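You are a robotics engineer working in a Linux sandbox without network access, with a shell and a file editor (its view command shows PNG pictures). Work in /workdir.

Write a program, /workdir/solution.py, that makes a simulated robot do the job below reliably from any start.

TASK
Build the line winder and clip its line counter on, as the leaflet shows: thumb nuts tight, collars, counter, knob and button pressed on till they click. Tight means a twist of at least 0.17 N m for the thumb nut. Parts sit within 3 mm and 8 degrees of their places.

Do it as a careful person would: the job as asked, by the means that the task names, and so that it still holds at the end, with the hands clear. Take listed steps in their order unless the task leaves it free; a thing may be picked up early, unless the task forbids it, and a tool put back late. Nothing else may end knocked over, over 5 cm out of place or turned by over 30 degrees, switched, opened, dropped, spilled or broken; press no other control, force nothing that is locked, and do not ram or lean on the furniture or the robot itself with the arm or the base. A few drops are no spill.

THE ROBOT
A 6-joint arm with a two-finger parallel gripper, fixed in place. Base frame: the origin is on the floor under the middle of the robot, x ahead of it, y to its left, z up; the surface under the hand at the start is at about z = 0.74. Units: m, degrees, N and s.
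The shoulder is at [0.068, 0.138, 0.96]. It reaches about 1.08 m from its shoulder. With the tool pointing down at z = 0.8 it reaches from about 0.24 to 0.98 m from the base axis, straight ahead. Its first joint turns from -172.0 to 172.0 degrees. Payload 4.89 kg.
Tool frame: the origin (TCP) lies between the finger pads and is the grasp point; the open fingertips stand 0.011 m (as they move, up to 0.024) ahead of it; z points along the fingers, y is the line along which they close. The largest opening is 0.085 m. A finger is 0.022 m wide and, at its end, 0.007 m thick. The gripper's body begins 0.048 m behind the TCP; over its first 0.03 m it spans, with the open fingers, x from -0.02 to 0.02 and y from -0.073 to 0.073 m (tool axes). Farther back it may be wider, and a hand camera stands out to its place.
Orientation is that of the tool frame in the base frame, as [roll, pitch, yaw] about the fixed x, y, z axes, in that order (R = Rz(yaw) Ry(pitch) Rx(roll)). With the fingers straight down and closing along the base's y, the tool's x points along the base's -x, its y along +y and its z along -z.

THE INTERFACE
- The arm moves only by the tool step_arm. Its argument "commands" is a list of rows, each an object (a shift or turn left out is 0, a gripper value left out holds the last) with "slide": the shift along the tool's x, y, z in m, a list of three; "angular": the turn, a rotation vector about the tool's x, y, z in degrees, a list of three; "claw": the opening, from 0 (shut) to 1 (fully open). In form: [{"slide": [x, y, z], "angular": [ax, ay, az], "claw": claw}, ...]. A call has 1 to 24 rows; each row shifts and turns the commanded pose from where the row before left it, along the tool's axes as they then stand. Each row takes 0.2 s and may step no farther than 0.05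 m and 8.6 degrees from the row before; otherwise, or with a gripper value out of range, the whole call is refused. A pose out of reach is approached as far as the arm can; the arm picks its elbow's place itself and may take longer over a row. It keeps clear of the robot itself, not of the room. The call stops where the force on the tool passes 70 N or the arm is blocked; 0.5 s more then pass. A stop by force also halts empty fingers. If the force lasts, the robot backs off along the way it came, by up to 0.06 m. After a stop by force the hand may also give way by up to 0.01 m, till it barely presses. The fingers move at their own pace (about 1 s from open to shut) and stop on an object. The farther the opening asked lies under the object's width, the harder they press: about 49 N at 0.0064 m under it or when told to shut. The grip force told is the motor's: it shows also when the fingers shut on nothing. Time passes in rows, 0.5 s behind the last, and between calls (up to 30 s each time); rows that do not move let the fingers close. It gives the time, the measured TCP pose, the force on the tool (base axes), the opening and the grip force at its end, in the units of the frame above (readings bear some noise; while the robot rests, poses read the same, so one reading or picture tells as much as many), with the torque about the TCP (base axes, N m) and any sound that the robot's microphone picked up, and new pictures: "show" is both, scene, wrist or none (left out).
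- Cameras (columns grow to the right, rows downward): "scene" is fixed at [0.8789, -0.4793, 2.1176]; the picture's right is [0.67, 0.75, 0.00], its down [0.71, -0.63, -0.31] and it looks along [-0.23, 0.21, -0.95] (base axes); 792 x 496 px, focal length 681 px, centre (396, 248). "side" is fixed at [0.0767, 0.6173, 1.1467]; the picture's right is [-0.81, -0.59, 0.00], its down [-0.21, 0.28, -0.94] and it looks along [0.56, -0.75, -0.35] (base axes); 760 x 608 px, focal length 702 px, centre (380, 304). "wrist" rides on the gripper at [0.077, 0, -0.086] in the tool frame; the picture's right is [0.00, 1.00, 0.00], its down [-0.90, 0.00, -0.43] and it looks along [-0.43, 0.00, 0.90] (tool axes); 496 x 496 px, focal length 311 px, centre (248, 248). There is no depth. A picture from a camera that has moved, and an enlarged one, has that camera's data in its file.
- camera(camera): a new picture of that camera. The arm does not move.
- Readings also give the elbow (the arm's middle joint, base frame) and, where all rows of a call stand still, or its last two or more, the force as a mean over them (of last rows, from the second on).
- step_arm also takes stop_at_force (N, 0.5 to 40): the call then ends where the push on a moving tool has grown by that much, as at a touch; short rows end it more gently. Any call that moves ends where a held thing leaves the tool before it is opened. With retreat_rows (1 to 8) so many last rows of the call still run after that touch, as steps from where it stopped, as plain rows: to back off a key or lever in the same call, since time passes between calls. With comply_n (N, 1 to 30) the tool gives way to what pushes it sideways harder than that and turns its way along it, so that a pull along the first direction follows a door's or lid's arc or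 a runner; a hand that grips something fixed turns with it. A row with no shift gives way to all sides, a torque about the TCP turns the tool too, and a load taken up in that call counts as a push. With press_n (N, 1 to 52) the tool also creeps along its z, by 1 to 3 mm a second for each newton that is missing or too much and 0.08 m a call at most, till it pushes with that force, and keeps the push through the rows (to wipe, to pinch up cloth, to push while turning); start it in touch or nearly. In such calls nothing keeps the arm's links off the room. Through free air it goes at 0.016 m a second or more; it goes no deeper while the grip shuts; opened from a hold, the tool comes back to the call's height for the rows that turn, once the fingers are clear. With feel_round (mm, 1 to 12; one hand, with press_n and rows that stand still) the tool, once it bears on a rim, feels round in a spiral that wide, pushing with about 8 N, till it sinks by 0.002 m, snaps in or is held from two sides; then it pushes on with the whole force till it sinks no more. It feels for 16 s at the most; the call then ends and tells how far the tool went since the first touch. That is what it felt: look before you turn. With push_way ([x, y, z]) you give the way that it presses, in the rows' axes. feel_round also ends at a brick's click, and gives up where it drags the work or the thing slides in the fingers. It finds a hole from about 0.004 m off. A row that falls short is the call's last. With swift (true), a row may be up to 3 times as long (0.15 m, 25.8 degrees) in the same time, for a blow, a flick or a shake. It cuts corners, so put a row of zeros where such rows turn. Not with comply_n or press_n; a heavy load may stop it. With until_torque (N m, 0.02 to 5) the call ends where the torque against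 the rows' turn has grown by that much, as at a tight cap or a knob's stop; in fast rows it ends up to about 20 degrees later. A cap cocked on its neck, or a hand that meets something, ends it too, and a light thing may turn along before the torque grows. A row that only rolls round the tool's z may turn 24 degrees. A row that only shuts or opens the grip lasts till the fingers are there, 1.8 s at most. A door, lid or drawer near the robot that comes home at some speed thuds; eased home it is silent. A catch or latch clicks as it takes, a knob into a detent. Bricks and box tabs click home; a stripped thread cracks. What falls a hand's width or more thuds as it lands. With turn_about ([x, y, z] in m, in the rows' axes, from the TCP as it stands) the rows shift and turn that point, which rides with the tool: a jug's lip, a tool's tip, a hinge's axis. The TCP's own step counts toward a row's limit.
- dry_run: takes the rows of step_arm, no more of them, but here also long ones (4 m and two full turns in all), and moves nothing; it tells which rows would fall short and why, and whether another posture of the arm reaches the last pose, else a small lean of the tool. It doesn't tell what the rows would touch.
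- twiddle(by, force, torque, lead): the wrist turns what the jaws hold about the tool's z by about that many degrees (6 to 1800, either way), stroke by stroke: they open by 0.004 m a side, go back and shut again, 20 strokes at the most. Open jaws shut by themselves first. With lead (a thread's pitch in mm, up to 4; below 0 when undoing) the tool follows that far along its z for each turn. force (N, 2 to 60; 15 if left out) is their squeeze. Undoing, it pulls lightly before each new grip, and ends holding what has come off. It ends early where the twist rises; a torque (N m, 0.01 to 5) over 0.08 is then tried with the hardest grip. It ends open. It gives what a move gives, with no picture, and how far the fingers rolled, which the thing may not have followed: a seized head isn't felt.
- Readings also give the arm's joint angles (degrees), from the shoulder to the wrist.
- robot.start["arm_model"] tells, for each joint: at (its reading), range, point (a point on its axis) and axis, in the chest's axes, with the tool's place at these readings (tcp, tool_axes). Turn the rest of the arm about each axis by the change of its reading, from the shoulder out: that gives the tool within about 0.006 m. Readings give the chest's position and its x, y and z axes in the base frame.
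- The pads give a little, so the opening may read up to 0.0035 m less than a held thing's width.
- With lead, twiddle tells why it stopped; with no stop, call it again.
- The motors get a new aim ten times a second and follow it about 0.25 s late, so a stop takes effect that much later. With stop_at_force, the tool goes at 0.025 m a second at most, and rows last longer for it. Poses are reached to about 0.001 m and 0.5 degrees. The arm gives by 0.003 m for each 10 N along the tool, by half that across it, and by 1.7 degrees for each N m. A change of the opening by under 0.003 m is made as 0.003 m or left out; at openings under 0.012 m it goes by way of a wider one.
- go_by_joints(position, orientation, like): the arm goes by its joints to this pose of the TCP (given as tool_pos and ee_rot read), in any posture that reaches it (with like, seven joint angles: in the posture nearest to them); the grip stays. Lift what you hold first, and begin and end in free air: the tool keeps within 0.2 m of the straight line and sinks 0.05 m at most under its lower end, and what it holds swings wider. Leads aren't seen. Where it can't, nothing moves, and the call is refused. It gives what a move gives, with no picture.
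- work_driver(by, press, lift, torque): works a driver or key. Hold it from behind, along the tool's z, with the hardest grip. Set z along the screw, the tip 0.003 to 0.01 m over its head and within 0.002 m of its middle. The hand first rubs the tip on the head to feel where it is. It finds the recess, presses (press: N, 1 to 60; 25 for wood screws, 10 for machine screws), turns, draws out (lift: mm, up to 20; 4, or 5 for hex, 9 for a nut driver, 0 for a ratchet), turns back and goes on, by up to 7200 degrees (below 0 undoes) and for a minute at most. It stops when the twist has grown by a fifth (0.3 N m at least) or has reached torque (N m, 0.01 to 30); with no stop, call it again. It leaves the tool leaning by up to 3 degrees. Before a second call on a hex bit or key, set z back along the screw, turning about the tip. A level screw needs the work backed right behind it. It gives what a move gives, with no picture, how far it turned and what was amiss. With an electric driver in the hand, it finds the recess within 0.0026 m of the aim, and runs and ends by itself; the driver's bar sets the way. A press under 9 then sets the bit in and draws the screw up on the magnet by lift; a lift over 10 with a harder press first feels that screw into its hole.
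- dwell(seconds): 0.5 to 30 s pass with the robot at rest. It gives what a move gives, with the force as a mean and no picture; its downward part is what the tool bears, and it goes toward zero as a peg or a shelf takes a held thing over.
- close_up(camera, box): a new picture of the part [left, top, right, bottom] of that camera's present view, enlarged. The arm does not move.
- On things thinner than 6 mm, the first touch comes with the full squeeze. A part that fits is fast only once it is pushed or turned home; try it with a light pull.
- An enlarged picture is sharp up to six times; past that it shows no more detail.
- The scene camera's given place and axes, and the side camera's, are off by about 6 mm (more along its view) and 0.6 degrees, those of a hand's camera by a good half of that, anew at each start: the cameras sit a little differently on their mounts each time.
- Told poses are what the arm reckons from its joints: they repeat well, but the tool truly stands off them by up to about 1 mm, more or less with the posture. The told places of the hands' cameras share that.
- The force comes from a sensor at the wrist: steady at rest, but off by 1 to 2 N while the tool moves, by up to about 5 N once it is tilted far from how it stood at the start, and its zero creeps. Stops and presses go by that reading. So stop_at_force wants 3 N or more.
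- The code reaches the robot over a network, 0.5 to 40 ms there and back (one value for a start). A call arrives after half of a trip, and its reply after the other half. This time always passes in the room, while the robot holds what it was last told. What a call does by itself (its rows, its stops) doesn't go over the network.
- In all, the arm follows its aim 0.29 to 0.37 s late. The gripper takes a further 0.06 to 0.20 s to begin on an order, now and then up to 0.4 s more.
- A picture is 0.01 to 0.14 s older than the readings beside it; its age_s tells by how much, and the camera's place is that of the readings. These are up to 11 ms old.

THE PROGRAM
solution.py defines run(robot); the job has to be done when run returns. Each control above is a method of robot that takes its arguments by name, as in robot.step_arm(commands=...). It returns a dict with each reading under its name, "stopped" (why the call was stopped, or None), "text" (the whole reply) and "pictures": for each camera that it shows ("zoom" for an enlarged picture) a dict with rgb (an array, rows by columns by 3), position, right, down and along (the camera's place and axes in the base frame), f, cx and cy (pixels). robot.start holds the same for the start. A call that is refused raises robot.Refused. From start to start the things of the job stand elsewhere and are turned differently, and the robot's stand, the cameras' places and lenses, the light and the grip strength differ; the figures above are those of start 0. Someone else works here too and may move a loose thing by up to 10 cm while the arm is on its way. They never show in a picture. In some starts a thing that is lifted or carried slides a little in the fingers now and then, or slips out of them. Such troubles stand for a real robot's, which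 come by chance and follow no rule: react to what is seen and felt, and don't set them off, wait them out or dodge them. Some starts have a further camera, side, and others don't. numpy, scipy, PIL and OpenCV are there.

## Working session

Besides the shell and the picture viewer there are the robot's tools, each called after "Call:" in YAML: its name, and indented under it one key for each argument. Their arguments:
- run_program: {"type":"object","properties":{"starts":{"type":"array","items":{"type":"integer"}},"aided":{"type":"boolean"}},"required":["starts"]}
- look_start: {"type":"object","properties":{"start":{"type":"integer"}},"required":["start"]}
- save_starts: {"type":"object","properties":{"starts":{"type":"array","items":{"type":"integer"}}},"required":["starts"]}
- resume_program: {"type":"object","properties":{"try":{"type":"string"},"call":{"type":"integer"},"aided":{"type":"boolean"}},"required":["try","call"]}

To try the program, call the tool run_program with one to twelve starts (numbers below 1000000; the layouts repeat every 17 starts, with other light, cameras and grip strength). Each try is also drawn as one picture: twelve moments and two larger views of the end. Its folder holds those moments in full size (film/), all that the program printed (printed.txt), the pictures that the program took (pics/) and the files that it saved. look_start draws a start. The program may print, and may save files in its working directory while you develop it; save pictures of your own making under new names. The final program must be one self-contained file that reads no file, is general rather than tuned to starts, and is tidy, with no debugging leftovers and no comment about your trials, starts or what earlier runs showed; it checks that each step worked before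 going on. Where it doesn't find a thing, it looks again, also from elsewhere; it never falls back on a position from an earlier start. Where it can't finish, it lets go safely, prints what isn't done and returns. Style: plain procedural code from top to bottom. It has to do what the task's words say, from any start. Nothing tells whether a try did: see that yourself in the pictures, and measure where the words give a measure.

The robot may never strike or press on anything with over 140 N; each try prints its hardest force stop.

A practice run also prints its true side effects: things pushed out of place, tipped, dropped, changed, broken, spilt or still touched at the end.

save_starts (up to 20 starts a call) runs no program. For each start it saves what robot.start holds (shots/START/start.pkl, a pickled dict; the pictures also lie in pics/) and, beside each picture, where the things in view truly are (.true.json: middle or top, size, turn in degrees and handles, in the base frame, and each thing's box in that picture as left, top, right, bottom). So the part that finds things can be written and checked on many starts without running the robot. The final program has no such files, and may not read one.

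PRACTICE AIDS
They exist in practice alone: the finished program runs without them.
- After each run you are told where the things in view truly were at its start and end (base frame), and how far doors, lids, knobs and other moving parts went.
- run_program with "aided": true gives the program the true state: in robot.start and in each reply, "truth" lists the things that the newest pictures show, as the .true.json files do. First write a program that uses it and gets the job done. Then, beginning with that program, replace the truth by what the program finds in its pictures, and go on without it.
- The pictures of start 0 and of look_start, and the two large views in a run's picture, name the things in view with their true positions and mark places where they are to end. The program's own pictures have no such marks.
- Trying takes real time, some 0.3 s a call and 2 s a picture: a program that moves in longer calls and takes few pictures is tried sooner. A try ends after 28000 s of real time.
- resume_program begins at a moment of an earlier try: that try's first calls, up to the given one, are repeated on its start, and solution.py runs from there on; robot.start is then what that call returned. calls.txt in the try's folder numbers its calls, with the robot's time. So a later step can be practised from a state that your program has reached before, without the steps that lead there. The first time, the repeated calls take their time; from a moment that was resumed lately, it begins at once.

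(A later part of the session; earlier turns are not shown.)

```bash
cd /workdir && cat src/c_arm.py src/d_vision.py
```

```text
# ---------------------------------------------------------------- the arm and the hand

OPEN = 85.0
CAMERA = frame((77, 0, -86), Y, (-0.4306, 0, 0.9025))  # the hand camera in the tool's frame
state = {}   # the robot, its last reply, the commanded pose, what the hand holds, the calibration
things = {}  # name -> pose of all that has been found


def kind_of(name):
    return name.rstrip(" 0123456789")


def shape_of(name):
    return SHAPES[kind_of(name)]


def bodies(but=()):
    return [(pose, shape_of(name)) for name, pose in things.items() if name not in but]


def tip_length(opening):
    """How far the fingertips stand ahead of the TCP: the fingers swing forward as they close."""
    return float(np.sqrt(57.5 ** 2 - (opening / 2 - 5.7) ** 2) - 33)


def hand_bodies(opening):
    """The fingers with their links, the gripper's body and the camera, in the tool's frame."""
    tip, half = tip_length(opening), opening / 2
    swing = np.radians(46) * (1 - opening / OPEN)
    knuckle = (30.6 + 31.5 * np.cos(swing) + 3.8 * np.sin(swing), -83.5 + 31.5 * np.sin(swing) - 3.8 * np.cos(swing))
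    links = [((13.2, -77.5), (half + 7.5, tip - 44.5), 39), ((half + 7.5, tip - 44.5), (half + 25.5, tip - 51), 28),
             ((half + 25.5, tip - 51), knuckle, 28)]
    fingers, rest = [], []
    for side in (-1, 1):
        fingers.append((np.eye(4), [box((0, side * (half + 3.6), tip - 19), (22, 7.2, 38)),
                                    box((0, side * (half + 10), tip - 21), (16, 6, 34))]))
        for (y0, z0), (y1, z1), width in links:
            a, b = np.array([0, side * y0, z0]), np.array([0, side * y1, z1])
            rest.append((frame((a + b) / 2, X, unit(b - a)), [box((0, 0, 0), (width, 12, norm(b - a) + 10))]))
    rest.append((np.eye(4), [box((0, 0, -76), (40, 84, 42)), rod((0, 0, -155), 78, 120),
                             box((-48, 0, -103), (22, 28, 40))]))
    rest.append((CAMERA, [box((0, 0, -16), (30, 30, 30))]))
    return fingers + rest


def hand_points(opening):
    key = round(opening)
    if key not in state["hands"]:
        state["hands"][key] = np.vstack([carry(pose, skin(shape, 4.5 if n < 2 else 11))
                                         for n, (pose, shape) in enumerate(hand_bodies(key))])
    return state["hands"][key]


def measure_arm(start):
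    """The arm's dimensions, from the points and axes of its joints."""
    model = start["arm_model"]
    point, across = np.array(model["point"]) * 1000, np.array(model["axis"][1])
    flat = point - np.outer((point - point[0]) @ across, across)
    state["arm"] = dict(root=np.array(start["chest position"]) * 1000 + point[0],
                        side=(point[6] - point[0]) @ across, upper=norm(flat[3] - flat[1]),
                        fore=norm(flat[4] - flat[3]), wrist=norm(flat[6, :2] - flat[4, :2]),
                        hand=(flat[4, 2] - model["tcp"][2] * 1000))


def posture(pose):
    """How the arm, elbow up, stands for a tool pose: the elbow's bend, the wrist's roll, points along its links."""
    arm, z = state["arm"], pose[:3, 2]
    wrist = pose[:3, 3] - arm["hand"] * z - arm["root"]
    heading = np.arctan2(wrist[1], wrist[0]) - np.arcsin(min(1.0, arm["side"] / max(norm(wrist[:2]), 1.0)))
    out = np.array([np.cos(heading), np.sin(heading), 0])
    across = np.array([-out[1], out[0], 0])
    link = unit(np.cross(z, across))
    joint = wrist - arm["wrist"] * link - arm["side"] * across
    span = norm(joint)
    bend = np.arccos(np.clip((span ** 2 - arm["upper"] ** 2 - arm["fore"] ** 2) / (2 * arm["upper"] * arm["fore"]), -1, 1))
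    rise = np.arctan2(joint[2], joint @ out) + np.arctan2(arm["fore"] * np.sin(bend), arm["upper"] + arm["fore"] * np.cos(bend))
    elbow = arm["upper"] * (np.cos(rise) * out + np.sin(rise) * Z)
    chain = [wrist + 50 * z, wrist, wrist - 50 * link, wrist - arm["wrist"] * link, joint + 60 * across, joint]
    chain += [joint + (elbow - joint) * part for part in (0.2, 0.4, 0.6)]
    roll = np.degrees(np.arctan2(np.cross(-link, pose[:3, 0]) @ z, -link @ pose[:3, 0]))
    return np.degrees(bend), roll, np.array(chain) + arm["root"]


def reachable(pose, spare=0.0):
    bend, roll, _ = posture(pose)
    return 10 + spare <= bend <= 157 - spare / 4 and abs(roll) <= 166 - spare and pose[2, 2] < -0.4


def rolled(position, pointing, roll):
    """The tool pose at a position, pointing a given way, with the wrist at a given roll."""
    pose = frame(position, unit(np.cross(Y, pointing)), unit(pointing))
    return pose @ turn(Z, roll - posture(pose)[1])


def outward(position):
    return unit((np.asarray(position) - state["arm"]["root"]) * (1, 1, 0))


def clearance(points, but=(), far=40.0):
    """The least distance of the points from the bench and from the things on it."""
    least = min(far, points[:, 2].min() - state["bench"])
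    for pose, shape in bodies(but):
        local = carry(inv(pose), points)
        low, high = bounds(shape)
        near = local[((local > low - far) & (local < high + far)).all(1)]
        if len(near):
            least = min(least, distance_to(shape, near).min())
    return least


def room(pose, opening, but=(), load=None):
    """The clearance of the hand, the arm's links and a load (points in the tool's frame) at a tool pose."""
    points = hand_points(opening) if load is None else np.vstack([hand_points(opening), load])
    return min(clearance(carry(pose, points), but), clearance(posture(pose)[2], but, 105) - 65)


def drive(rows, **options):
    """Run rows on the arm, and listen for a click. Tells why the call was stopped, if it was."""
    reply = state["reply"] = state["robot"].step_arm(commands=rows, **options)
    state["clicked"] = state["clicked"] or any(sound in reply["text"] for sound in ("snap", "click"))
    if state["held"] and ("left the tool" in str(reply["stopped"]) or opening() < state["width"] - 4):
        state["aim"] = tool()
        raise Lost
    return reply["stopped"]


def tool():
    reply = state["reply"]
    pose = shift(*np.array(reply["tool_pos"]) * 1000)
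    pose[:3, :3] = Rotation.from_euler("xyz", reply["ee_rot"], degrees=True).as_matrix()
    return pose


def opening():
    return state["reply"]["grip_width"] * 1000


def force():
    return np.array(state["reply"]["force"])


def follow(poses, stride=45.0, **options):
    """Lead the commanded pose through the given ones. Tells whether the arm got through without a stop."""
    rows, start = [], state["aim"]
    for pose in poses:
        step = inv(state["aim"]) @ pose
        swing = rotation_of(step)
        count = int(max(1, np.ceil(norm(step[:3, 3]) / stride), np.ceil(norm(swing) / 8.3)))
        rows += [{"slide": (turn(swing, -n / count)[:3, :3] @ step[:3, 3] / count / 1000).tolist(),
                  "angular": (swing / count).tolist()} for n in range(count)]
        state["aim"] = pose
    for first in range(0, len(rows), 24):
        if drive(rows[first:first + 24], **options):
            line = unit(poses[-1][:3, 3] - start[:3, 3])
            straight = len(poses) == 1 and apart(start, poses[0])[1] < 0.01
            state["aim"] = moved(start, line * ((tool() - start)[:3, 3] @ line)) if straight else tool()
            return False
    return True


def settle(goal):
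    """Go to a pose in free air. The arm lands within half of its smallest step; any more is corrected."""
    for _ in range(3):
        if max(apart(state["aim"], goal)) > 0.01 and not follow([goal], stride=20):
            raise Stuck("the arm was stopped: " + str(state["reply"]["stopped"]))
        off = inv(tool()) @ goal
        if np.abs(off[:3, 3]).max() < 0.65 and np.abs(rotation_of(off)).max() < 0.35:
            return
        state["aim"] = tool() @ shift(*np.clip(off[:3, 3], -0.3, 0.3)) @ turn(np.clip(rotation_of(off), -0.15, 0.15))


def set_fingers(width):
    drive([{"claw": float(np.clip(width / OPEN, 0, 1))}])


def blend(start, end):
    """Poses on an arc about the arm's first joint, with the wrist rolling within its range."""
    root = state["arm"]["root"]
    ends = []
    for pose in (start, end):
        x, y, z = pose[:3, 3] - root
        heading = np.degrees(np.arctan2(y, x))
        ends.append(np.r_[heading, np.hypot(x, y), z, posture(pose)[1], turn(Z, -heading)[:3, :3] @ pose[:3, 2]])
    change = np.abs(ends[1] - ends[0])
    count = int(max(1, np.ceil(max(apart(start, end)[0] / 35, (change[0] + change[3]) / 7.5, norm(change[4:]) * 9))))
    poses = []
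    for part in np.arange(1, count) / count:
        heading, radius, z, roll, *pointing = ends[0] + part * (ends[1] - ends[0])
        swing = turn(Z, heading)
        poses.append(rolled(root + carry(swing, (radius, 0, z)), carry(swing, pointing), roll))
    return poses + [end]


def raised(pose, height, inward):
    """The pose lifted to a height over the bench and drawn in, or pushed out, until the arm reaches it."""
    position = np.r_[pose[:2, 3], max(pose[2, 3], state["bench"] + height)]
    roll = np.clip(posture(pose)[1], -165, 165)
    if norm((position - state["arm"]["root"])[:2]) > 450:
        position = position - inward * outward(position)
    for _ in range(40):
        lifted = rolled(position, pose[:3, 2], roll)
        bend = posture(lifted)[0]
        if 20 <= bend <= 152:
            break
        position = position + outward(position) * (10 if bend > 90 else -10)
    return lifted


def route(start, end, width):
    """The first of a few ever higher ways between two tool poses that keeps clear; else the roomiest."""
    but, load = (), None
    if state["held"]:
        but, load = (state["held"],), carry(state["grip"], skin(shape_of(state["held"]), 9))
    wanted = min(25, room(start, width, but, load) - 3, room(end, width, but, load) - 3)
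    ways = [[start, end]] if apart(start, end)[0] < 120 else []
    ways += [[start, raised(start, height, inward), raised(end, height, inward), end]
             for height, inward in ((90, 0), (130, 0), (170, 0), (230, 0), (230, 90), (320, 0), (320, 150))]
    best = -np.inf, None
    for stops in ways:
        poses = [pose for a, b in zip(stops, stops[1:]) if max(apart(a, b)) > 0.01 for pose in blend(a, b)] or [end]
        least = min(room(pose, width, but, load) if reachable(pose, -3) else -100 for pose in poses)
        if least >= wanted:
            return poses
        best = max(best, (least, poses), key=lambda way: way[0])
    if best[0] < min(3, wanted):
        raise Stuck("no clear way for the hand")
    return best[1]


def travel(end):
    if not follow(route(state["aim"], end, opening())):
        raise Stuck("the arm was stopped on its way: " + str(state["reply"]["stopped"]))
    if apart(tool(), end)[0] > 1.5 or apart(tool(), end)[1] > 0.8:
        settle(end)


# ---------------------------------------------------------------- seeing

def as_view(picture, on_hand=True):
    """A picture with its camera's pose, prepared for finding edges."""
    told = shift(*np.array(picture["position"]) * 1000)
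    told[:3, :3] = Rotation.from_matrix(np.array([picture["right"], picture["down"], picture["along"]]).T).as_matrix()
    rgb = np.asarray(picture["rgb"], np.float32)
    tones = cv2.GaussianBlur(np.log(rgb + 25), (0, 0), 0.9)
    grain = float(np.median(np.linalg.norm(np.gradient(tones, axis=1), axis=2)))
    hand = [(tool() @ pose, shape) for pose, shape in hand_bodies(opening())[:-1]] if on_hand else []
    return dict(told=told, pose=told @ state["lens"] if on_hand else told, f=picture["f"], rgb=rgb, tones=tones,
                centre=np.array([picture["cx"], picture["cy"]]) - 0.5, grain=grain, hand=hand,
                heeded=np.ones(rgb.shape[:2], np.float32))


def pixels(view, points):
    local = carry(inv(view["pose"]), points)
    return view["centre"] + view["f"] * local[..., :2] / np.maximum(local[..., 2:], 1.0)


def rays(view, spots):
    flat = (np.asarray(spots, float) - view["centre"]) / view["f"]
    return np.concatenate([flat, np.ones_like(flat[..., :1])], -1) @ view["pose"][:3, :3].T


def on_level(view, spots, height):
    way, eye = rays(view, spots), view["pose"][:3, 3]
    return eye + way * (height - eye[2]) / np.minimum(way[..., 2:], -1e-3)


def photo(points=None):
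    """A picture from the hand camera: the whole view, or enlarged to the given points."""
    robot = state["robot"]
    if points is not None:
        spots = pixels(dict(state["wrist"], pose=tool() @ CAMERA), points)
        size = 2 * state["wrist"]["centre"][0] + 1
        low, high = np.clip(spots.min(0), 0, size), np.clip(spots.max(0), 0, size)
        half = int(max((high - low).max() / 2 + 8, size / 12 + 1))
        if half < 0.45 * size:
            u, v = np.clip((low + high) / 2, half, size - half).astype(int).tolist()
            return as_view(robot.close_up(camera="wrist", box=[u - half, v - half, u + half, v + half])["pictures"]["zoom"])
    return as_view(robot.camera(camera="wrist")["pictures"]["wrist"])


def corners(shape, pose, margin=0.0):
    low, high = bounds(shape)
    return carry(pose, list(itertools.product(*zip(low - margin, high + margin))))


def visible_edges(shape, pose, view, blockers, spacing=4.0):
    """The model's edge points that the view shows: where they are, their pixels, their normals in the picture."""
    eye = view["pose"][:3, 3]
    scale = view["f"] / max(norm(pose[:3, 3] - eye), 60)
    points, directions = outline(shape, carry(inv(pose), eye), max(0.7, spacing / scale))
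    points, ahead = carry(pose, points), carry(pose, points + 0.05 * directions)
    spots = pixels(view, points)
    along = pixels(view, ahead) - spots
    length = np.linalg.norm(along, axis=1)
    keep = (spots > 3).all(1) & (spots < np.array(view["rgb"].shape[1::-1]) - 4).all(1) & (length > 0.005 * scale)
    keep[keep] = ~hidden([(pose, shape)] + blockers, points[keep], eye)
    keep[keep] = ~hidden(view["hand"], points[keep], eye, 0.6)
    return points[keep], spots[keep], (along[keep] / length[keep, None])[:, ::-1] * (1, -1)


def in_sight(name, pose, stand):
    """The share of a part at a pose that no other thing hides from the hand camera, with the tool at a stand."""
    return 1 - hidden(bodies((name,)), carry(pose, skin(shape_of(name), 8)), (stand @ CAMERA)[:3, 3]).mean()


def edge_strength(view, slope):
    return np.clip((slope - 1.5 * view["grain"]) / (0.035 + view["grain"]), 0, 1)


def edge_matches(shape, pose, view, blockers, reach):
    """For each visible edge point the picture's edges beside it: their offsets in mm and their strengths."""
    points, spots, normals = visible_edges(shape, pose, view, blockers)
    if len(points) < 8:
        return None
    sight = points - view["pose"][:3, 3]
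    pixel_size = (sight @ view["pose"][:3, 2])[:, None] / view["f"]
    steps = np.arange(-1 - (span := int(max(4, reach / np.median(pixel_size)))), span + 2)
    tangents, profile = normals[:, ::-1] * (1, -1), 0
    for aside in (-1.5, 0, 1.5):
        grid = ((spots + aside * tangents)[:, None] + normals[:, None] * steps[:, None]).astype(np.float32)
        profile += cv2.remap(view["tones"], grid[..., 0], grid[..., 1], cv2.INTER_LINEAR,
                             borderMode=cv2.BORDER_REPLICATE) / 3
    slope = np.linalg.norm(np.gradient(profile, axis=1), axis=2)
    before, at, after = slope[:, :-2], slope[:, 1:-1], slope[:, 2:]
    peak = (at > before) & (at >= after)
    offsets = steps[1:-1] + peak * 0.5 * (before - after) / np.minimum(before - 2 * at + after, -1e-6)
    strength = peak * edge_strength(view, at) * np.sqrt(at / (at.max(1, keepdims=True) + 1e-9))
    planes = np.cross(rays(view, spots), rays(view, spots + tangents))
    planes /= np.linalg.norm(planes, axis=1, keepdims=True)
    per_pixel = ((rays(view, spots + normals) - rays(view, spots)) * planes).sum(1, keepdims=True) * view["f"] * pixel_size
    return dict(points=points, planes=planes, offsets=offsets * per_pixel, strength=strength,
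                pixel=float(np.median(pixel_size)))


def leverage(match, pivot):
    """How each edge point moves across its edge for a shift and a turn about the pivot frame."""
    planes = match["planes"] @ pivot[:3, :3]
    return np.hstack([planes, np.radians(np.cross(carry(inv(pivot), match["points"]), planes))])


def solve_edges(matches, levers, so_far, slack, reach):
    """The step that brings the edge points onto picture edges, held back by a prior; and the share that fits."""
    step, prior = np.zeros(len(slack)), np.diag(1 / np.square(slack))
    for width in np.array([0.6, 0.45, 0.35, 0.25, 0.2]) * reach:
        normal, pull, fits = prior.copy(), -prior @ so_far, []
        for match, lever in zip(matches, levers):
            blur = max(width, 0.7 * match["pixel"])
            miss = match["offsets"] - (lever @ step)[:, None]
            likely = match["strength"] * np.exp(-0.5 * (miss / blur) ** 2)
            fits.append((match["strength"] * (np.abs(miss) < max(0.45, 1.1 * match["pixel"]))).max(1))
            likely = likely / (likely.sum(1, keepdims=True) + 0.15) / (6 * blur ** 2)
            normal += (lever * likely.sum(1, keepdims=True)).T @ lever
            pull += lever.T @ (likely * match["offsets"]).sum(1)
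        step = np.linalg.solve(normal, pull)
    return step, float(np.concatenate(fits).mean())


def refine(shape, pose, views, slack, blockers=(), pivot=None, reaches=(3, 1.8, 1.1, 0.8)):
    """Fit a model's pose to the views. slack: how far it may be off along and about the pivot frame's axes."""
    pivot = shift(*pose[:3, 3]) if pivot is None else pivot
    twist, fit = np.zeros(6), 0.0
    for reach in reaches:
        matches = [edge_matches(shape, nudged(pose, twist, pivot), view, list(blockers), reach) for view in views]
        matches = [match for match in matches if match]
        if not matches:
            return pose, 0.0
        levers = [leverage(match, pivot @ shift(*twist[:3])) for match in matches]
        step, fit = solve_edges(matches, levers, twist, np.array(slack, float), reach)
        twist = twist + step
    return nudged(pose, twist, pivot), fit


def edge_maps(view, shrink):
    """The strength of the picture's edges in each of eight directions, at a coarser scale."""
    if shrink not in view.setdefault("maps", {}):
        tones = cv2.resize(view["tones"], None, fx=1 / shrink, fy=1 / shrink, interpolation=cv2.INTER_AREA)
        down, right = np.gradient(tones, axis=(0, 1))
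        maps = []
        for angle in np.arange(8) * np.pi / 8:
            c, s = float(np.cos(angle)), float(np.sin(angle))
            slope = np.linalg.norm(c * right + s * down, axis=2) - np.linalg.norm(c * down - s * right, axis=2)
            maps.append(cv2.GaussianBlur(np.clip(slope / (0.07 + 0.01 * shrink), 0, 1), (0, 0), 0.8))
        view["maps"][shrink] = np.array(maps) * cv2.resize(view["heeded"], tones.shape[1::-1], interpolation=cv2.INTER_AREA)
    return view["maps"][shrink]


def search(shape, poses, view, radius, blockers=(), plane=(X, Y), count=3):
    """The best few of the poses, each shifted in a plane by up to radius, by how well their edges show."""
    scale = view["f"] / norm(poses[0][:3, 3] - view["pose"][:3, 3])
    grain = max(min(radius / 14, 2), size_of(shape) / 70, 0.8, 1 / scale)
    shrink = max(1, round(grain * scale * 0.9))
    maps = edge_maps(view, shrink)
    ticks = np.arange(-int(radius / grain), int(radius / grain) + 1) * grain
    shifts = np.array([a * plane[0] + b * plane[1] for a in ticks for b in ticks if np.hypot(a, b) <= radius])
    results = []
    for pose in poses:
        points, _, normals = visible_edges(shape, pose, view, list(blockers), 2.5 * shrink)
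        if len(points) < 8:
            continue
        every = len(points) // (130 if len(shifts) < 2000 else 60) + 1
        points, normals = points[::every], normals[::every]
        layer = np.round(np.arctan2(normals[:, 1], normals[:, 0]) * 8 / np.pi).astype(int) % 8
        spots = ((pixels(view, points + shifts[:, None]) + 0.5) / shrink).astype(int)
        u, v = np.clip(spots[..., 0], 0, maps.shape[2] - 1), np.clip(spots[..., 1], 0, maps.shape[1] - 1)
        scores = (maps[layer, v, u] * ((u == spots[..., 0]) & (v == spots[..., 1]))).mean(1)
        results.append((scores.max(), moved(pose, shifts[scores.argmax()])))
    best = []
    for _, pose in sorted(results, key=lambda result: -result[0]):
        if all(apart(pose, other)[0] > 6 or apart(pose, other)[1] > 20 for other in best):
            best.append(pose)
        if len(best) == count:
            break
    return best


def silhouette(view, solids, swell=0.0):
    """The pixels that the (pose, shape) bodies cover."""
    mask = np.zeros(view["rgb"].shape[:2], np.uint8)
    back = inv(view["pose"])
    for pose, shape in solids:
        for axis, centre, half, role in shape:
            if role != MARK:
                points = carry(pose, skin([(axis, centre, half + swell, role)], half.max() / 3))
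                points = points[carry(back, points)[:, 2] > 15]
                if len(points) > 2:
                    cv2.fillConvexPoly(mask, cv2.convexHull(np.round(pixels(view, points)).astype(np.int32)), 1)
    return mask > 0
```

```bash
cd /workdir && cat src/e_base.py src/f_survey.py
```

```text
# ---------------------------------------------------------------- finding the base

def viewpoints(target, distance, rolls=(0, 45, -45, 90, -90, 135, -135, 163, -163), slants=(15,), shares=(1, 0.85, 0.7)):
    """Tool poses that look at a point from a distance, slanting so many degrees from straight above."""
    sight = carry(turn(X, 10), Z)  # the point shows above the picture's middle, clear of the fingers
    for share, slant, roll in itertools.product(shares, slants, rolls):
        pose = rolled(target, -Z, roll) @ turn(Y, 15.5 - slant)
        pose = moved(pose, target - carry(pose @ CAMERA, share * distance * sight))
        if (reachable(pose, 2) and room(pose, opening()) > 20
                and not hidden(bodies(), np.array([target + 30 * Z]), (pose @ CAMERA)[:3, 3]).any()):
            yield pose


def look_at(target, distance, **choices):
    """Take the camera to the first viewpoint that there is. Tells whether there was one."""
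    for pose in viewpoints(np.asarray(target, float), distance, **choices):
        travel(pose)
        return True
    return False


def blue_plates(view):
    """The large blue patches within reach, the most likely first: each one's middle and its long side's heading."""
    rgb = cv2.GaussianBlur(view["rgb"], (0, 0), 1)
    blue = np.log((rgb[..., 2] + 12) / (rgb[..., 0] + 12))
    ticks = np.arange(-1100, 1100, 4.0)
    x, y = np.meshgrid(ticks, ticks)
    spots = pixels(view, np.dstack([x, y, np.full_like(x, state["bench"] + 10)])).astype(np.float32)
    plan = cv2.remap(blue, spots[..., 0], spots[..., 1], cv2.INTER_LINEAR) * (np.hypot(x, y) < 1100)
    mask = cv2.morphologyEx((plan > 0.7).astype(np.uint8), cv2.MORPH_CLOSE, np.ones((5, 5)))
    mask = cv2.morphologyEx(mask, cv2.MORPH_OPEN, cv2.getStructuringElement(cv2.MORPH_ELLIPSE, (17, 17)))
    count, labels = cv2.connectedComponents(mask)
    plates = []
    for label in range(1, count):
        patch = labels == label
        middle, sides, heading = cv2.minAreaRect(np.float32([x[patch], y[patch]]).T)
        likeness = np.median(plan[patch]) - abs(np.log(16 * patch.sum() / 60000))
        plates.append((likeness, np.r_[middle, state["bench"]], heading + 90 * (sides[0] > sides[1])))
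    return [plate[1:] for plate in sorted(plates, key=lambda plate: -plate[0])]


def base_near(place):
    """The base's pose and a picture of it, if it stands near the place."""
    for _ in range(3):
        if not look_at(place, 470, slants=(10, 25, 40)):
            return None
        view = photo()
        plates = [plate for plate in blue_plates(view) if norm(plate[0] - place) < 300]
        if not plates:
            return None
        guesses = [shift(*plates[0][0]) @ turn(Z, plates[0][1] + half + more)
                   for half in (0, 180) for more in range(-12, 13, 2)]
        fits = [refine(SHAPES["base"], guess, [view], (9, 9, 3, 0.2, 0.2, 3), reaches=(9, 6, 4, 3))
                for guess in search(SHAPES["base"], guesses, view, 45, count=4)]
        pose, fit = max(fits, key=lambda found: found[1])
        if fit > 0.5 and norm(pose[:3, 3] - place) < 90:
            return pose, view
        place = plates[0][0]
    return None


def find_base():
    """Try the blue patches that the scene camera shows; else swing the hand camera round. Gives a picture of it."""
    places = [plate[0] for plate in blue_plates(as_view(state["robot"].start["pictures"]["scene"], False))]
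    places += [carry(turn(Z, heading), (620, 0, state["bench"])) for heading in (0, 35, -35, 70, -70)]
    for place in places:
        if found := base_near(place):
            things["base"] = shift(*found[0][:2, 3], state["bench"]) @ turn(Z, rotation_of(found[0])[2])
            measure_cast(found[1])
            return found[1]
    raise Stuck("the base was not found")


def feel_bench():
    """Touch the base's plate with the fingertips: that gives the height of everything."""
    set_fingers(20)
    over = rolled(carry(things["base"], (15, -85, 22 + tip_length(20))), -Z, 0)
    travel(over)
    if follow([moved(over, -24 * Z)], stride=4, stop_at_force=4):
        raise Stuck("the base's plate was not felt")
    state["bench"] = things["base"][2, 3] = tool()[2, 3] - tip_length(opening()) - 10
    follow([over])
    set_fingers(OPEN)


def calibrate():
    """Fit the hand camera's true seat and the base's pose together, to views of the base from all sides."""
    views = []
    for x, y, roll, distance, slant in ((-10, 0, 0, 340, 15), (10, 95, 40, 200, 35), (-45, -65, 85, 220, 20),
                                        (0, 90, 160, 200, 20), (-20, -40, 160, 300, 35), (0, 95, -80, 260, 15),
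                                        (-40, -60, -160, 240, 20), (-20, 60, -120, 190, 30)):
        target = carry(things["base"], (x, y, 45 if y > 0 else 10))
        if look_at(target, distance, rolls=(roll,), slants=(slant, 25, 10)):
            views.append(photo(corners([box((0, 0, 0), (140, 140, 20))], shift(*target))))
    twist, slack = np.zeros(12), np.array([10, 10, 0.1, 0.01, 0.01, 2, 4, 4, 4, 0.5, 0.5, 0.5])
    for reach in (24, 18, 14, 10, 8, 6, 4, 3, 2, 1.5, 1.2, 1):
        base, matches, levers = nudged(things["base"], twist[:6], things["base"]), [], []
        for view in views:
            view["pose"] = view["told"] @ shift(*twist[6:9]) @ turn(twist[9:])
            if match := edge_matches(SHAPES["base"], base, view, [], reach):
                matches.append(match)
                levers.append(np.hstack([leverage(match, base), -leverage(match, view["pose"])]))
        step, fit = solve_edges(matches, levers, twist, slack, reach)
        twist += step
    if len(views) < 4 or fit < 0.4:
        raise Stuck("the hand camera could not be calibrated")
    things["base"] = nudged(things["base"], twist[:6], things["base"])
    state["lens"] = shift(*twist[6:9]) @ turn(twist[9:])


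def begin(robot):
    things.clear()
    state.update(robot=robot, reply=robot.start, hands={}, bench=740.0, held=None, grip=None, lens=np.eye(4),
                 clicked=False, balked=[], mounted=[])
    state["last seen"] = {}
    state.update(aim=tool(), wrist=as_view(robot.start["pictures"]["wrist"]))
    measure_arm(robot.start)


# ---------------------------------------------------------------- finding the parts

# Tints as (log red/green, log blue/green), and the tints of the parts that are not just grey, black or white.
TINTS = {"wood": (0.25, -0.23), "grey": (-0.02, 0.02), "brass": (0.25, -0.7), "green": (-0.3, -0.5), "red": (0.75, -0.15),
         "blue": (-0.4, 0.5)}
COLOURS = {"axle upright": ("blue",), "thumb nut": ("brass",), "brass spacer": ("brass",), "jog button": ("green",),
           "braid spool": ("green", "grey"), "counter rail": ("red",), "drive disc": ("red",),
           "line counter": ("grey", "red"), "base": ("blue", "grey"), "leaflet": tuple(TINTS)}
RACKED = {
    "axle rack": {"braid spool": shift(2.85, 47.3, 49.7), "brake hub": shift(26.95, -26.6, 27.5),
                  "felt washer": shift(26.95, -74.6, 23.6), "brass spacer": shift(-41.05, -23.6, 15.5),
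                  "axle collar": shift(-40.95, -73.6, 18.8)},
    "shaft rack": {"drive disc": shift(-23.95, -51.9, 28.5) @ turn(Z, -90), "line guide": shift(80.95, -4.95, 6),
                   "take-up spool": shift(5.75, 41, 32.9) @ turn(Z, -90),
                   "shaft collar": shift(27.65, -52.2, 17.3) @ turn(Z, -90)},
}
STOPS = np.array([(-190, 230, 0), (120, 230, 0), (120, -90, 0), (-190, -90, 0), (-190, -410, 0), (120, -410, 0)])


def tints_of(view):
    tones = np.log(cv2.GaussianBlur(view["rgb"], (0, 0), 1.1) + 6)
    return tones[..., ::2] - tones[..., 1:2]


def measure_cast(view):
    """The colour cast of the light and the camera, from the bench round the base."""
    rim = silhouette(view, [(things["base"], [box((-30, 0, 0), (280, 380, 1))])])
    tints = tints_of(view)[rim & ~silhouette(view, bodies() + view["hand"], 12)]
    warmth = tints[:, 0] - tints[:, 1]
    state["cast"] = np.median(tints[warmth > np.percentile(warmth, 20)], axis=0) - TINTS["wood"]


def coloured(view, *names):
    """The pixels that are nearest to one of the named tints."""
    if "colours" not in view:
        tints = tints_of(view) - state["cast"]
        view["colours"] = np.argmin([np.linalg.norm(tints - tint, axis=2) for tint in TINTS.values()], axis=0)
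    return np.isin(view["colours"], [list(TINTS).index(name) for name in names])


def colours_of(name):
    return set(COLOURS.get(kind_of(name), ("grey",)))


def own_colour(view, name):
    return coloured(view, *colours_of(name))


def bare(view):
    """The pixels that show the bare bench or the base's blue."""
    return coloured(view, "wood") | coloured(view, "blue") & silhouette(view, [(things["base"], SHAPES["base"])], 2)


def explained(view, dropped=None):
    """The pixels of the hand and of the known things. Left open are the base's tops, as a part may lie on them, and
    what has the colour of a dropped part on things of another colour."""
    def on_base(shape, swell=0.0):
        return silhouette(view, [(things["base"], shape)], swell)

    tops = (on_base([box((0, 0, 10), (184, 288, 0.1))]) & ~on_base(SHAPES["base"][1:], 3)
            | on_base([box((43, 105.1, 71.6), (82, 74, 0.1))]) & ~on_base(SHAPES["base"][2:], 1.5))
    known = on_base(SHAPES["base"], 2) & ~tops | silhouette(view, bodies(("base",)), 1.5)
    if dropped:
        unlike = [name for name in things if not colours_of(name) & colours_of(dropped)]
        similar = silhouette(view, bodies(unlike + ["base"]), 1.5) | on_base(SHAPES["base"][1:], 2) & ("base" not in unlike) & ~tops
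        known &= similar | ~own_colour(view, dropped)
    return known | silhouette(view, view["hand"], 3)


def fit_leaflet(pose, views):
    return refine(SHAPES["leaflet"], pose, views, (15, 15, 0.1, 0.1, 0.1, 3), bodies(("leaflet",)), reaches=(16, 11, 8, 5))[0]


def find_leaflet(views):
    """The leaflet leans behind the base, in the hand's way: find the sheet that hides the bench, with bench before it."""
    base, lean = things["base"], turn(Y, 28.6)
    sheet = carry(lean, list(itertools.product([0], range(-200, 201, 25), (15, 60, 110))))
    apron = np.array([(-15, y, 0) for y in range(-200, 201, 25)])
    points, weights = np.vstack([sheet, apron]), np.r_[np.ones(len(sheet)), np.full(len(apron), -3)]
    places = carry(base, list(itertools.product(range(90, 240, 10), range(-260, 300, 15), [0])))
    yaws = [turn(Z, rotation_of(base)[2] + yaw) for yaw in range(-24, 25, 3)]
    if look_at(carry(base, (130, -20, 0)), 480, rolls=(163, -163, 135, -135, 90, -90), slants=(25, 40)):
        views = views + [photo()]
    scores = np.zeros((len(yaws), len(places)))
    for view in views:
        votes = np.pad(np.where(coloured(view, "wood"), -1, 1) * ~silhouette(view, bodies() + view["hand"], 6), 1)
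        for row, yaw in zip(scores, yaws):
            spots = np.clip(pixels(view, places[:, None] + carry(yaw, points)) + 1.5, 0, len(votes) - 1).astype(int)
            row += votes[spots[..., 1], spots[..., 0]] @ weights / np.abs(weights).sum() / len(views)
    yaw, place = np.unravel_index(scores.argmax(), scores.shape)
    if scores.max() > 0.4:
        things["leaflet"] = fit_leaflet(shift(*places[place]) @ yaws[yaw] @ lean, views)
        report("leaflet", "", views[-1], SHAPES["leaflet"], things["leaflet"], scores.max(), [], base, base)


@functools.cache
def model_of(name):
    """A thing's shape; a rack's includes the parts that it holds."""
    shape = list(shape_of(name))
    for part, pose in RACKED.get(name, {}).items():
        for axis, centre, half, role in SHAPES[part]:
            turned = np.abs(pose[:3, :3])
            shape.append((None if axis is None else turned[:, axis].argmax(), carry(pose, centre), turned @ half, role))
    return shape


@functools.cache
def resting(name, leaning=False):
    """The ways in which a thing can rest on a flat top, with its middle over the origin; its own way up first.

    With leaning, also the ways between them."""
    points, middle = surface_of(name), balance_of(model_of(name))
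    faces, downs = [], [-Z]
    if name not in RACKED:
        tips = [turn(axis, angle)[:3, :3] for axis in (X, Y, Z) for angle in (-12, 12)]
        for *face, depth in sorted(ConvexHull(points - middle).equations, key=lambda face: -face[3]):
            if min(((points - middle) @ tip @ face).max() for tip in tips) > -depth - 0.1:
                faces.append(np.array(face))
    if leaning:
        faces += [unit(face) for face in itertools.product((0, 1, -1, 2, -2), repeat=3) if any(face)]
    for face in faces:
        if (alike(name)[:, :3, :3] @ face @ np.transpose(downs)).max() < np.cos(np.radians(20 if leaning else 25)):
            downs.append(face)
    poses = []
    for down in downs:
        pose = turn(unit(np.cross(down, -Z) + 1e-6 * X), angle_between(down, -Z))
        low, high = carry(pose, points).min(0), carry(pose, points).max(0)
        poses.append((moved(pose, -np.r_[(low + high)[:2] / 2, low[2]]), high - low))
    return poses


def headings(name, rest, spacing):
    """A resting pose turned all round the vertical, in steps that move the thing's ends by about spacing."""
    if abs(rest[2, 1 if name in RINGS else 2]) > 0.99 and (name in RINGS or kind_of(name) in ROUND):
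        return [rest]
    return [turn(Z, yaw) @ rest for yaw in np.arange(0, 360, np.clip(115 * spacing / size_of(model_of(name)), 3, 12))]


def likeness(view, name, pose, seen):
    """How well a thing at a pose accounts for the colours in and round its outline, among the seen pixels."""
    solid, own, covered = [(pose, model_of(name))], own_colour(view, name), ~bare(view)
    inside, around = silhouette(view, solid) & seen, silhouette(view, solid, 7) & seen
    if (inside & own).sum() < 0.25 * max(inside.sum(), 1):
        return 0.0
    return (inside & covered).sum() / (inside | around & covered & own).sum()


def footing(view, spot):
    """The height of the top that a pixel shows: the motor's, the base's plate, a rack's, or else the bench."""
    for name, number in [("base", 1), ("base", 0)] + [(rack, 0) for rack in RACKED if rack in things]:
        _, centre, half, _ = SHAPES[name][number]
        level = state["bench"] + centre[2] + half[2]
        if (np.abs(carry(inv(things[name]), on_level(view, spot, level + 5)) - centre)[:2] < half[:2]).all():
            return level
    return state["bench"]


def identify(whole, patch, names, dropped=None):
    """Enlarge a patch of a picture and fit each of the named things to it. Gives (score, name, pose) of the best."""
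    spots = np.argwhere(patch)[:, ::-1]
    middle = (spots.min(0) + spots.max(0)) / 2
    level = footing(whole, middle)
    outskirts = on_level(whole, cv2.convexHull(spots.astype(np.int32))[:, 0], level)
    extent = norm(np.ptp(outskirts, axis=0))
    view = photo(corners([box((0, 0, 0), np.ptp(outskirts, axis=0))], shift(*(outskirts.min(0) + outskirts.max(0)) / 2), 12))
    best, others, seen = (0.0, None, None), [] if dropped else bodies(), ~explained(view, dropped)
    for name in names:
        shape = model_of(name)
        for number, (rest, size) in enumerate(resting(name)[:None if dropped else 3 if name == "line counter" else 1]):
            place = np.r_[on_level(whole, middle, level + min(size[2] / 2, 20))[:2], level]
            radius = 6 + 0.1 * extent + 0.5 * abs(extent - norm(size))
            tilt = 1.5 if number else 0.1
            for guess in search(shape, [moved(pose, place) for pose in headings(name, rest, 5.2)], view, radius, others, count=2):
                pose, fit = refine(shape, guess, [view], (5, 5, 0.2, tilt, tilt, 6), others, reaches=(6, 4, 2.5, 1.5, 1))
                score = fit * likeness(view, name, pose, seen) ** 2 * (0.9 if number else 1)
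                best = max(best, (score, name, pose), key=lambda one: one[0])
    if best[1]:
        report("identify", best[1], view, model_of(best[1]), best[2], best[0], others, things["base"], things["base"])
    return best


def missing():
    """The things that have not been found, one of each kind."""
    racks = [rack for rack in RACKED if rack not in things]
    names = [step[0] for step in STEPS if step[0] not in things and not any(step[0] in RACKED[rack] for rack in racks)]
    return racks + list({kind_of(name): name for name in reversed(names)}.values())


def forget(name):
    say("forget", name)
    state["last seen"][name] = things.pop(name)[:3, 3]


def patches(view, further=0, dropped=None):
    """What the picture shows besides the bench and the known things: (pixels, area, place), the largest first."""
    strange = cv2.morphologyEx((~bare(view) & ~explained(view, dropped)).astype(np.uint8), cv2.MORPH_OPEN, np.ones((4, 4)))
    count, labels, _, middles = cv2.connectedComponentsWithStats(strange)
    fringe = cv2.dilate(silhouette(view, view["hand"], 3).astype(np.uint8), np.ones((5, 5))) > 0
    fringe[[0, -1]] = fringe[:, [0, -1]] = True
    found = []
    for label in range(1, count):
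        patch, place = labels == label, on_level(view, middles[label], state["bench"])
        sight = place - view["pose"][:3, 3]
        beyond = distance_to([box(STOPS.mean(0), np.ptp(STOPS, axis=0))], carry(inv(things["base"]), [place]))[0]
        if not (patch & fringe).any() and angle_between(sight, -Z) < 50 and beyond < 220 + further:
            depth = sight @ view["pose"][:3, 2]
            found.append((patch, patch.sum() * (depth / view["f"]) ** 2 * depth / norm(sight), place))
    return sorted(found, key=lambda one: -one[1])


def suits(view, patch, area, name):
    """Whether a patch has about the colour and the size of a thing."""
    sides = np.sort(np.ptp(bounds(model_of(name)), axis=0))
    return (patch & own_colour(view, name)).sum() > 0.25 * patch.sum() and 0.25 * sides[0] < area / sides[1] < 2.2 * sides[2]


def note(name, pose):
    """Note where a thing is. A rack brings its parts along, and nothing else can stand where they do."""
    for part, place in RACKED.get(name, {}).items():
        for other in [other for other in things if apart(things[other], pose @ place)[0] < 30 and other != name]:
            del things[other]
        things[part] = pose @ place
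    things[name] = pose


def review():
    """Take a picture from where the hand is, and note the missing things that it shows."""
    view = photo()
    tried, left = np.zeros(view["rgb"].shape[:2], bool), patches(view)
    while left:
        patch, area, _ = left.pop(0)
        names = [name for name in missing() if suits(view, patch, area, name)]
        if names and (patch & tried).sum() < 0.8 * patch.sum():
            score, name, pose = identify(view, patch, names)
            if score > (0.48 if name in RACKED else 0.33):
                note(name, pose)
                left = patches(view)
            else:
                tried |= patch
    return view


def survey():
    """Look all round the base, and note the parts that lie there."""
    views = [review() for stop in STOPS if look_at(carry(things["base"], stop), 480, slants=(5, 20, 35))]
    if "leaflet" in things:
        things["leaflet"] = fit_leaflet(things["leaflet"], views)


# ---------------------------------------------------------------- finding a part again

def by_colour(name, place, distance, rolls, further):
    """Look at a place for patches in the colour of a part. Gives the poses at which it may lie."""
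    if not look_at(place, distance, slants=(5, 20, 35), rolls=rolls):
        return []
    view, found = photo(), []
    for patch, area, _ in sorted(patches(view, further, name), key=lambda one: norm(one[2] - place)):
        if suits(view, patch, area, name) and len(found) < 5 and all(one[0] < 0.55 for one in found):
            found.append(identify(view, patch, [name], name))
    return [pose for score, _, pose in sorted(found, key=lambda one: -one[0])[:2] if score > 0.12]


def by_edges(name, host, rolls):
    """Comb a rack or the base, where a part's colour may not stand out, for its edges. Gives the likeliest poses."""
    shape, plate = shape_of(name), SHAPES[host][:1]
    top = carry(things[host], (0, 0, bounds(plate)[1][2]))
    if not look_at(top, 380, slants=(10, 25, 40), rolls=rolls):
        return []
    view, others = photo(corners(plate, things[host], 25)), bodies()
    view["heeded"][silhouette(view, bodies((host,)) + view["hand"], 1.5)] = 0
    found = []
    for rest, _ in resting(name):
        for guess in search(shape, [moved(pose, top) for pose in headings(name, rest, 7)], view, size_of(plate) / 2, count=4):
            pose, fit = refine(shape, guess, [view], (5, 5, 1, 4, 4, 6), (), reaches=(6, 4, 2.5, 1.5))
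            if clearance(carry(pose, skin(shape, 6))) > -8:
                found.append((fit, pose))
    found.sort(key=lambda one: -one[0])
    if found:
        report("comb", name, view, shape, found[0][1], found[0][0], others, things["base"], things["base"])
    places = [middle_of(shape, pose) for _, pose in found]
    return [pose for n, (fit, pose) in enumerate(found) if fit > 0.4 and all(norm(places[n] - other) > 15 for other in places[:n])][:2]


def sightings(name):
    """Poses at which a part may lie, from looks round where it was last, then round the base, then farther out."""
    stops = carry(things["base"], STOPS)
    sides = (0, 45, -45, 90, -90), (160, -160, -135, 135, -90)
    if name in state["last seen"]:
        place = np.r_[state["last seen"][name][:2], state["bench"]]
        stops = sorted(stops, key=lambda stop: norm(stop - place))
        gaps = {host: distance_to(SHAPES[host], carry(inv(things[host]), [place]))[0] for host in ("base", *RACKED) if host in things}
        for rolls in sides:
            yield from by_colour(name, place, 330, rolls, 150)
            for host in sorted(gaps, key=gaps.get):
                if gaps[host] < 150:
                    yield from by_edges(name, host, rolls)
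    for stop in stops:
        yield from by_colour(name, stop, 480, sides[0] + sides[1], 0)
    for stop in STOPS:
        yield from by_colour(name, carry(things["base"], stop * 1.5), 400, sides[1] + sides[0], 350)


def make_out(name, sighted):
    """Look at a part from two sides and note how it lies: as sighted, or higher up or leaning. Tells whether it is there."""
    shape, others, views = shape_of(name), bodies(), []
    middle, size = middle_of(shape, sighted), size_of(shape)
    pairs = [[stand @ shift(0, side, 0) for side in (-55, 55)] for stand in viewpoints(middle, 180 + size, slants=(25, 10), shares=(1, 1.3))]
    pairs = [pair for pair in pairs if all(reachable(stand, 2) and room(stand, OPEN) > 15 for stand in pair)]
    if not pairs:
        return False
    for stand in max(pairs, key=lambda pair: min(0.8, *(in_sight(name, moved(sighted, 4 * Z), stand) for stand in pair))):
        travel(stand)
        views.append(photo(corners(shape, sighted, 18)))
    pose, fit = refine(shape, sighted, views, (3, 3, 0.7, 0.7, 0.7, 4), others, shift(*middle), (4, 2.5, 1.5, 1))
    found, sight = [(fit + 0.06, pose)], unit(middle - views[0]["pose"][:3, 3])
    report("as sighted", name, views[0], shape, pose, fit, others, things["base"], things["base"])
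    if fit < 0.72:
        guesses = [turned for rest, _ in resting(name, True) for turned in headings(name, rest, 10)]
        guesses = [moved(guess, middle - middle_of(shape, guess)) for guess in guesses]
        for guess in [sighted] + search(shape, guesses, views[0], 10 + size / 8, count=12):
            for guess in search(shape, [guess], views[1], 25, plane=(sight, 0 * sight)):
                pose, fit = refine(shape, guess, views, (3, 3, 3, 10, 10, 10), others, shift(*middle_of(shape, guess)),
                                   (3 + size / 20, 4, 2.5, 1.5, 1))
                found.append((fit, pose))
    for fit, pose in sorted(found, key=lambda one: -one[0]):
        if clearance(carry(pose, skin(shape, 5))) > -4.5 and in_sight(name, pose, tool()) > 0.3:
            report("made out", name, views[1], shape, pose, fit, others, things["base"], things["base"])
            if fit > 0.5:
                things[name] = pose
            break
    return name in things


def find(name):
    set_fingers(OPEN)
    if not any(make_out(name, pose) for pose in sightings(name)):
        raise Stuck(f"the {name} was not found")
```

```bash
cd /workdir && cat src/g_grip.py
```

```text
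# ---------------------------------------------------------------- gripping

# Where the pads may pinch a part: the middle between them, the axis they close along, the width there,
# and how far past that middle the fingertips should reach.
PINCHES = {
    "axle upright": [((0, 0, 48), X, 31.7, 14), ((0, -60, 57.9), X, 7.8, 7), ((0, -25, 57.9), Z, 7.8, 7)]
                    + [((x, 0, 3.9), axis, width, 7) for x in (-42, 42) for axis, width in ((Y, 35.6), (Z, 7.8))],
    "thumb nut": [((0, 0, 10), X, 23.6, 7.5), ((0, 0, 7.2), Z, 14.5, 4.5)],
    "brake hub": [((0, 0, 0), X, 43.7, 13), ((0, 0, 12), Y, 11.5, 4.5)],
    "felt washer": [((0, 0, 0), X, 35.4, 11)],
    "braid spool": [((0, y, 0), X, 74, 14) for y in (0, 14, -14)] + [((0, 0, 30), Y, 53.8, 7)],
    "brass spacer": [((0, 0, 0), X, 19.7, 5), ((0, 0, 2), Y, 17.5, 4.5)],
    "axle collar": [((0, 0, 0), X, 26.8, 8), ((0, 0, 5), Y, 13.8, 4.5)],
    "drive disc": [((0, 0, 0), X, 45.5, 13), ((0, 0, 12), Y, 9.8, 4.5)],
    "take-up spool": [((0, 0, 0), X, 21.9, 13), ((0, 25, 0), X, 55.2, 8), ((0, 0, 16), Y, 53.8, 7)],
    "shaft collar": [((0, 0, 0), X, 22.8, 6), ((0, 0, 3), Y, 13.9, 4.5)],
    "counter rail": [((0, y, 8), X, 21.7, 6) for y in (0, 20, -20, 40, -40, 58, -58)]
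                    + [((x, y, 6.8), Z, 13.6, 3) for x in (8, -8) for y in (30, -30, 55, -55)],
    "counter shoe": [((0, 0, 6.5), Y, 41.7, 4.5), ((0, 0, 18), Y, 15.6, 5), ((0, 0, 18), X, 9.6, 5),
                     ((0, 16, 6.5), X, 25.7, 4.5), ((0, -16, 6.5), X, 25.7, 4.5), ((0, 0, 10.6), Z, 21.3, 3)],
    "line counter": [((5, 0, 33), Y, 35.6, 12), ((0.2, 0, 33), X, 48.6, 12)],
    "tool block": [((0, 0, 8), X, 23.7, 6), ((0, 0, 8), Y, 37.7, 6), ((0, 0, 6.85), Z, 13.7, 1.5)],
    "line guide": [((0, 0, z), axis, width, depth) for z in (34, 22, 10) for axis, width, depth in ((Y, 7.9, 11), (X, 13.8, 8))],
    "speed knob": [((0, 0, 8), X, 21.2, 5.5), ((0, 0, 8.2), Z, 16.4, 3)],
    "jog button": [((0, 0, 6.5), X, 16.3, 4.5), ((0, 0, 6), Z, 12.1, 3)],
}
RINGS = ("brake hub", "felt washer", "braid spool", "brass spacer", "axle collar", "drive disc", "take-up spool",
         "shaft collar")
ROUND = ("thumb nut", "speed knob", "jog button")
STEEP = -0.52  # the most that the tool's z may rise


@functools.cache
def alike(name):
    """The turns that leave a part looking the same."""
    if name in RINGS:
        return np.array([turn(Z, half) @ turn(Y, angle) for half in (0, 180) for angle in range(0, 360, 15)])
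    step = 15 if kind_of(name) in ROUND else 180 if name in ("counter rail", "tool block", "line guide") else 360
    return np.array([turn(Z, angle) for angle in range(0, 360, step)])


@functools.cache
def surface_of(name):
    return skin(model_of(name), 40 if name in RACKED else 4)


@functools.cache
def grips(name):
    """Ways to hold a part: (its pose in the tool's frame, its width, how much less firm it is than the best)."""
    ways = []
    for rank, (middle, closing, width, deepest) in enumerate(PINCHES[kind_of(name)]):
        depths = [deepest] + [depth for depth in (10, 7, 4.5, 3, 1.5) if depth < deepest]
        spins = closing[1] and name in RINGS or closing[2] and kind_of(name) in ROUND
        tilts = [0] if spins else range(-90, 91, 15) if name in RINGS else range(-165, 181, 15)
        for tilt, side, depth, aside in itertools.product(tilts, (1, -1), depths, (0, 4, -4, 7, -7, 9.5, -9.5)):
            pointing = carry(turn(closing, tilt), X if closing[2] else -Z)
            hand = frame(middle, np.cross(side * closing, pointing), pointing) @ shift(aside, 0, depth - tip_length(width))
            ways.append((inv(hand), width, 20 * np.sqrt(rank) + 40 / depth + aside ** 2 / 6))
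    return ways


def ranked(name, poses, lean=0):
    """The grips that suit a part at all the poses, firm ones with an upright tool first. The pads may lean against it."""
    ways = []
    for grip, width, cost in grips(name):
        middle = shift(0, 0, tip_length(width) - 6)
        grip = middle @ turn(X, lean) @ inv(middle) @ grip
        rises = np.array([(pose[2, :3] @ alike(name)[:, :3, :3] @ grip[2, :3]).min() for pose in poses])
        if rises.max() < STEEP:
            slants = np.degrees(np.arccos(np.minimum(-rises, 1)))
            ways.append((cost + (slants / 4 + slants ** 2 / 400).sum(), grip, width + abs(lean) / 6))
    return [way[1:] for way in sorted(ways, key=lambda way: way[0])]


def gap_for(width):
    return min(OPEN, width + 7)


def strain(pose):
    return angle_between(pose[:3, 2], -Z) + abs(posture(pose)[1]) / 40


def stances(name, pose, grip, width):
    """The tool poses within reach that have the part at a pose, the most upright and least rolled first."""
    tools = pose @ alike(name) @ inv(grip)
    tools = tools[tools[:, 2, 2] < STEEP]
    tools = tools[(tools[:, 2, :3] @ hand_points(width).T).min(1) + tools[:, 2, 3] > state["bench"] + 1]
    return sorted((pose for pose in tools if reachable(pose, 2)), key=strain)


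def fits(name, pose, width, back):
    """Whether the hand has room at a tool pose, shut and open, and can draw back from there by the given steps."""
    return (room(pose, gap_for(width), (name,)) > 1 and room(pose, width, (name,)) > 1
            and all(reachable(moved(pose, step)) and room(moved(pose, step), gap_for(width), (name,)) > 1 for step in back))


def holdable(name, grip, width):
    """Whether nothing but the pads touches the part."""
    points = carry(inv(grip), hand_points(width))
    return distance_to(shape_of(name), points).min() > -0.8


def pick_pose(name, grip, width):
    """A tool pose that has a grip on a part where it lies, other than those at which the hand was balked."""
    for pose in stances(name, things[name], grip, width):
        if (all(apart(pose, other)[0] > 2.5 or apart(pose, other)[1] > 10 for other in state["balked"])
                and fits(name, pose, width, (-25 * pose[:3, 2], -60 * pose[:3, 2], 30 * Z))):
            return pose
    return None


def shorts(name):
    """How far before the seat the hand may stop: a ring can be pushed the rest of the way."""
    return (0, 3, 6, 9, 12, 15, 20) if name in RINGS else (0,)


def seat_pose(name, seat, way, run_in, grip, width):
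    """A tool pose that has the part at its seat."""
    back = (-way * run_in / 2, -way * (run_in + 10), 25 * Z)
    for short, pose in itertools.product(shorts(name), stances(name, seat, grip, width)):
        if short <= max(0, run_in - 7) and fits(name, moved(pose, -way * short), width, back):
            return pose
    return None


def plan_grip(name, seat, way, run_in):
    """The plainest grip that suits the part both where it lies and at its seat."""
    for grip, width in ranked(name, [things[name], seat]):
        if (pick := pick_pose(name, grip, width)) is not None and holdable(name, grip, width):
            if (place := seat_pose(name, seat, way, run_in, grip, width)) is not None:
                return grip, width, pick, place
    return None


def free_places():
    """Places on the bench in front of the base, those with the most room first."""
    places = [carry(things["base"], (x, y, 0)) for x in (-200, -260) for y in range(-360, 241, 50)]
    others = bodies((state["held"],))

    def merit(place):
        nearest = min(distance_to(shape, carry(inv(pose), [place + 5 * Z]))[0] for pose, shape in others)
        return min(nearest, 120) - abs(norm((place - state["arm"]["root"])[:2]) - 520) / 8

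    return sorted(places, key=merit, reverse=True)


def tilt_of(name, pose):
    """How far a part is from its own way up."""
    return min(angle_between((pose @ same)[:3, 2], Z) for same in alike(name))


def rests(name):
    """The ways to set a part down, the most upright first."""
    return sorted((rest for rest, _ in resting(name) if not 1 < tilt_of(name, rest) < 75), key=lambda rest: round(tilt_of(name, rest)))


def release(name, rest, grip, width):
    """How to hold the tool over the origin so that the part, let go, comes to a given rest; at need it tips the last bit."""
    points = carry(grip, surface_of(name))
    centre = carry(grip, balance_of(shape_of(name)))
    down = max(alike(name)[:, :3, :3] @ -rest[2, :3] @ grip[:3, :3].T, key=lambda one: one[2])
    axis, slant = unit(np.cross(down, Z) + 1e-6 * X), angle_between(down, Z)
    for tip in (0, 12, 24, 36):
        way, further = carry(turn(axis, tip), down), carry(turn(axis, tip + 10), down)
        if tip and ((points - centre) @ further).max() <= ((points - centre) @ way).max():
            break
        foot = (points @ way).max()
        fingers = max((hand_points(width) @ way).max(), (hand_points(gap_for(width)) @ way).max()) + 1.5
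        if slant - tip < 56 and fingers - foot < 5:
            pose = turn(X, 180) @ turn(axis, slant - tip)
            return moved(pose, (0, 0, max(foot, fingers)) - carry(pose, centre) * (1, 1, 0))
    return None


def rest_pose(name, rest, grip, width, place):
    """A tool pose at which to let go of the part over a place, so that it comes to a given rest."""
    if (over := release(name, rest, grip, width)) is None:
        return None
    poses = sorted((shift(*place) @ turn(Z, yaw) @ over for yaw in range(0, 360, 30)), key=strain)
    return next((pose for pose in poses if reachable(pose, 4) and fits(name, pose, width, (-40 * pose[:3, 2], 30 * Z))), None)


def plan_aside(name):
    """The grip that takes a part to a free place and leaves it most upright; at need its pads lean against the part."""
    place = free_places()[0]
    for lean in (0, 10, -10, 20, -20):
        ways = ranked(name, [things[name]], lean)
        picks = functools.cache(lambda n: pick_pose(name, *ways[n]))
        for rest, (n, (grip, width)) in itertools.product(rests(name), enumerate(ways)):
            if (release(name, rest, grip, width) is not None and picks(n) is not None
                    and holdable(name, grip, width + abs(lean) / 4) and rest_pose(name, rest, grip, width, place) is not None):
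                return grip, width, picks(n)
    raise Stuck(f"the {name} can't be gripped where it lies")
```

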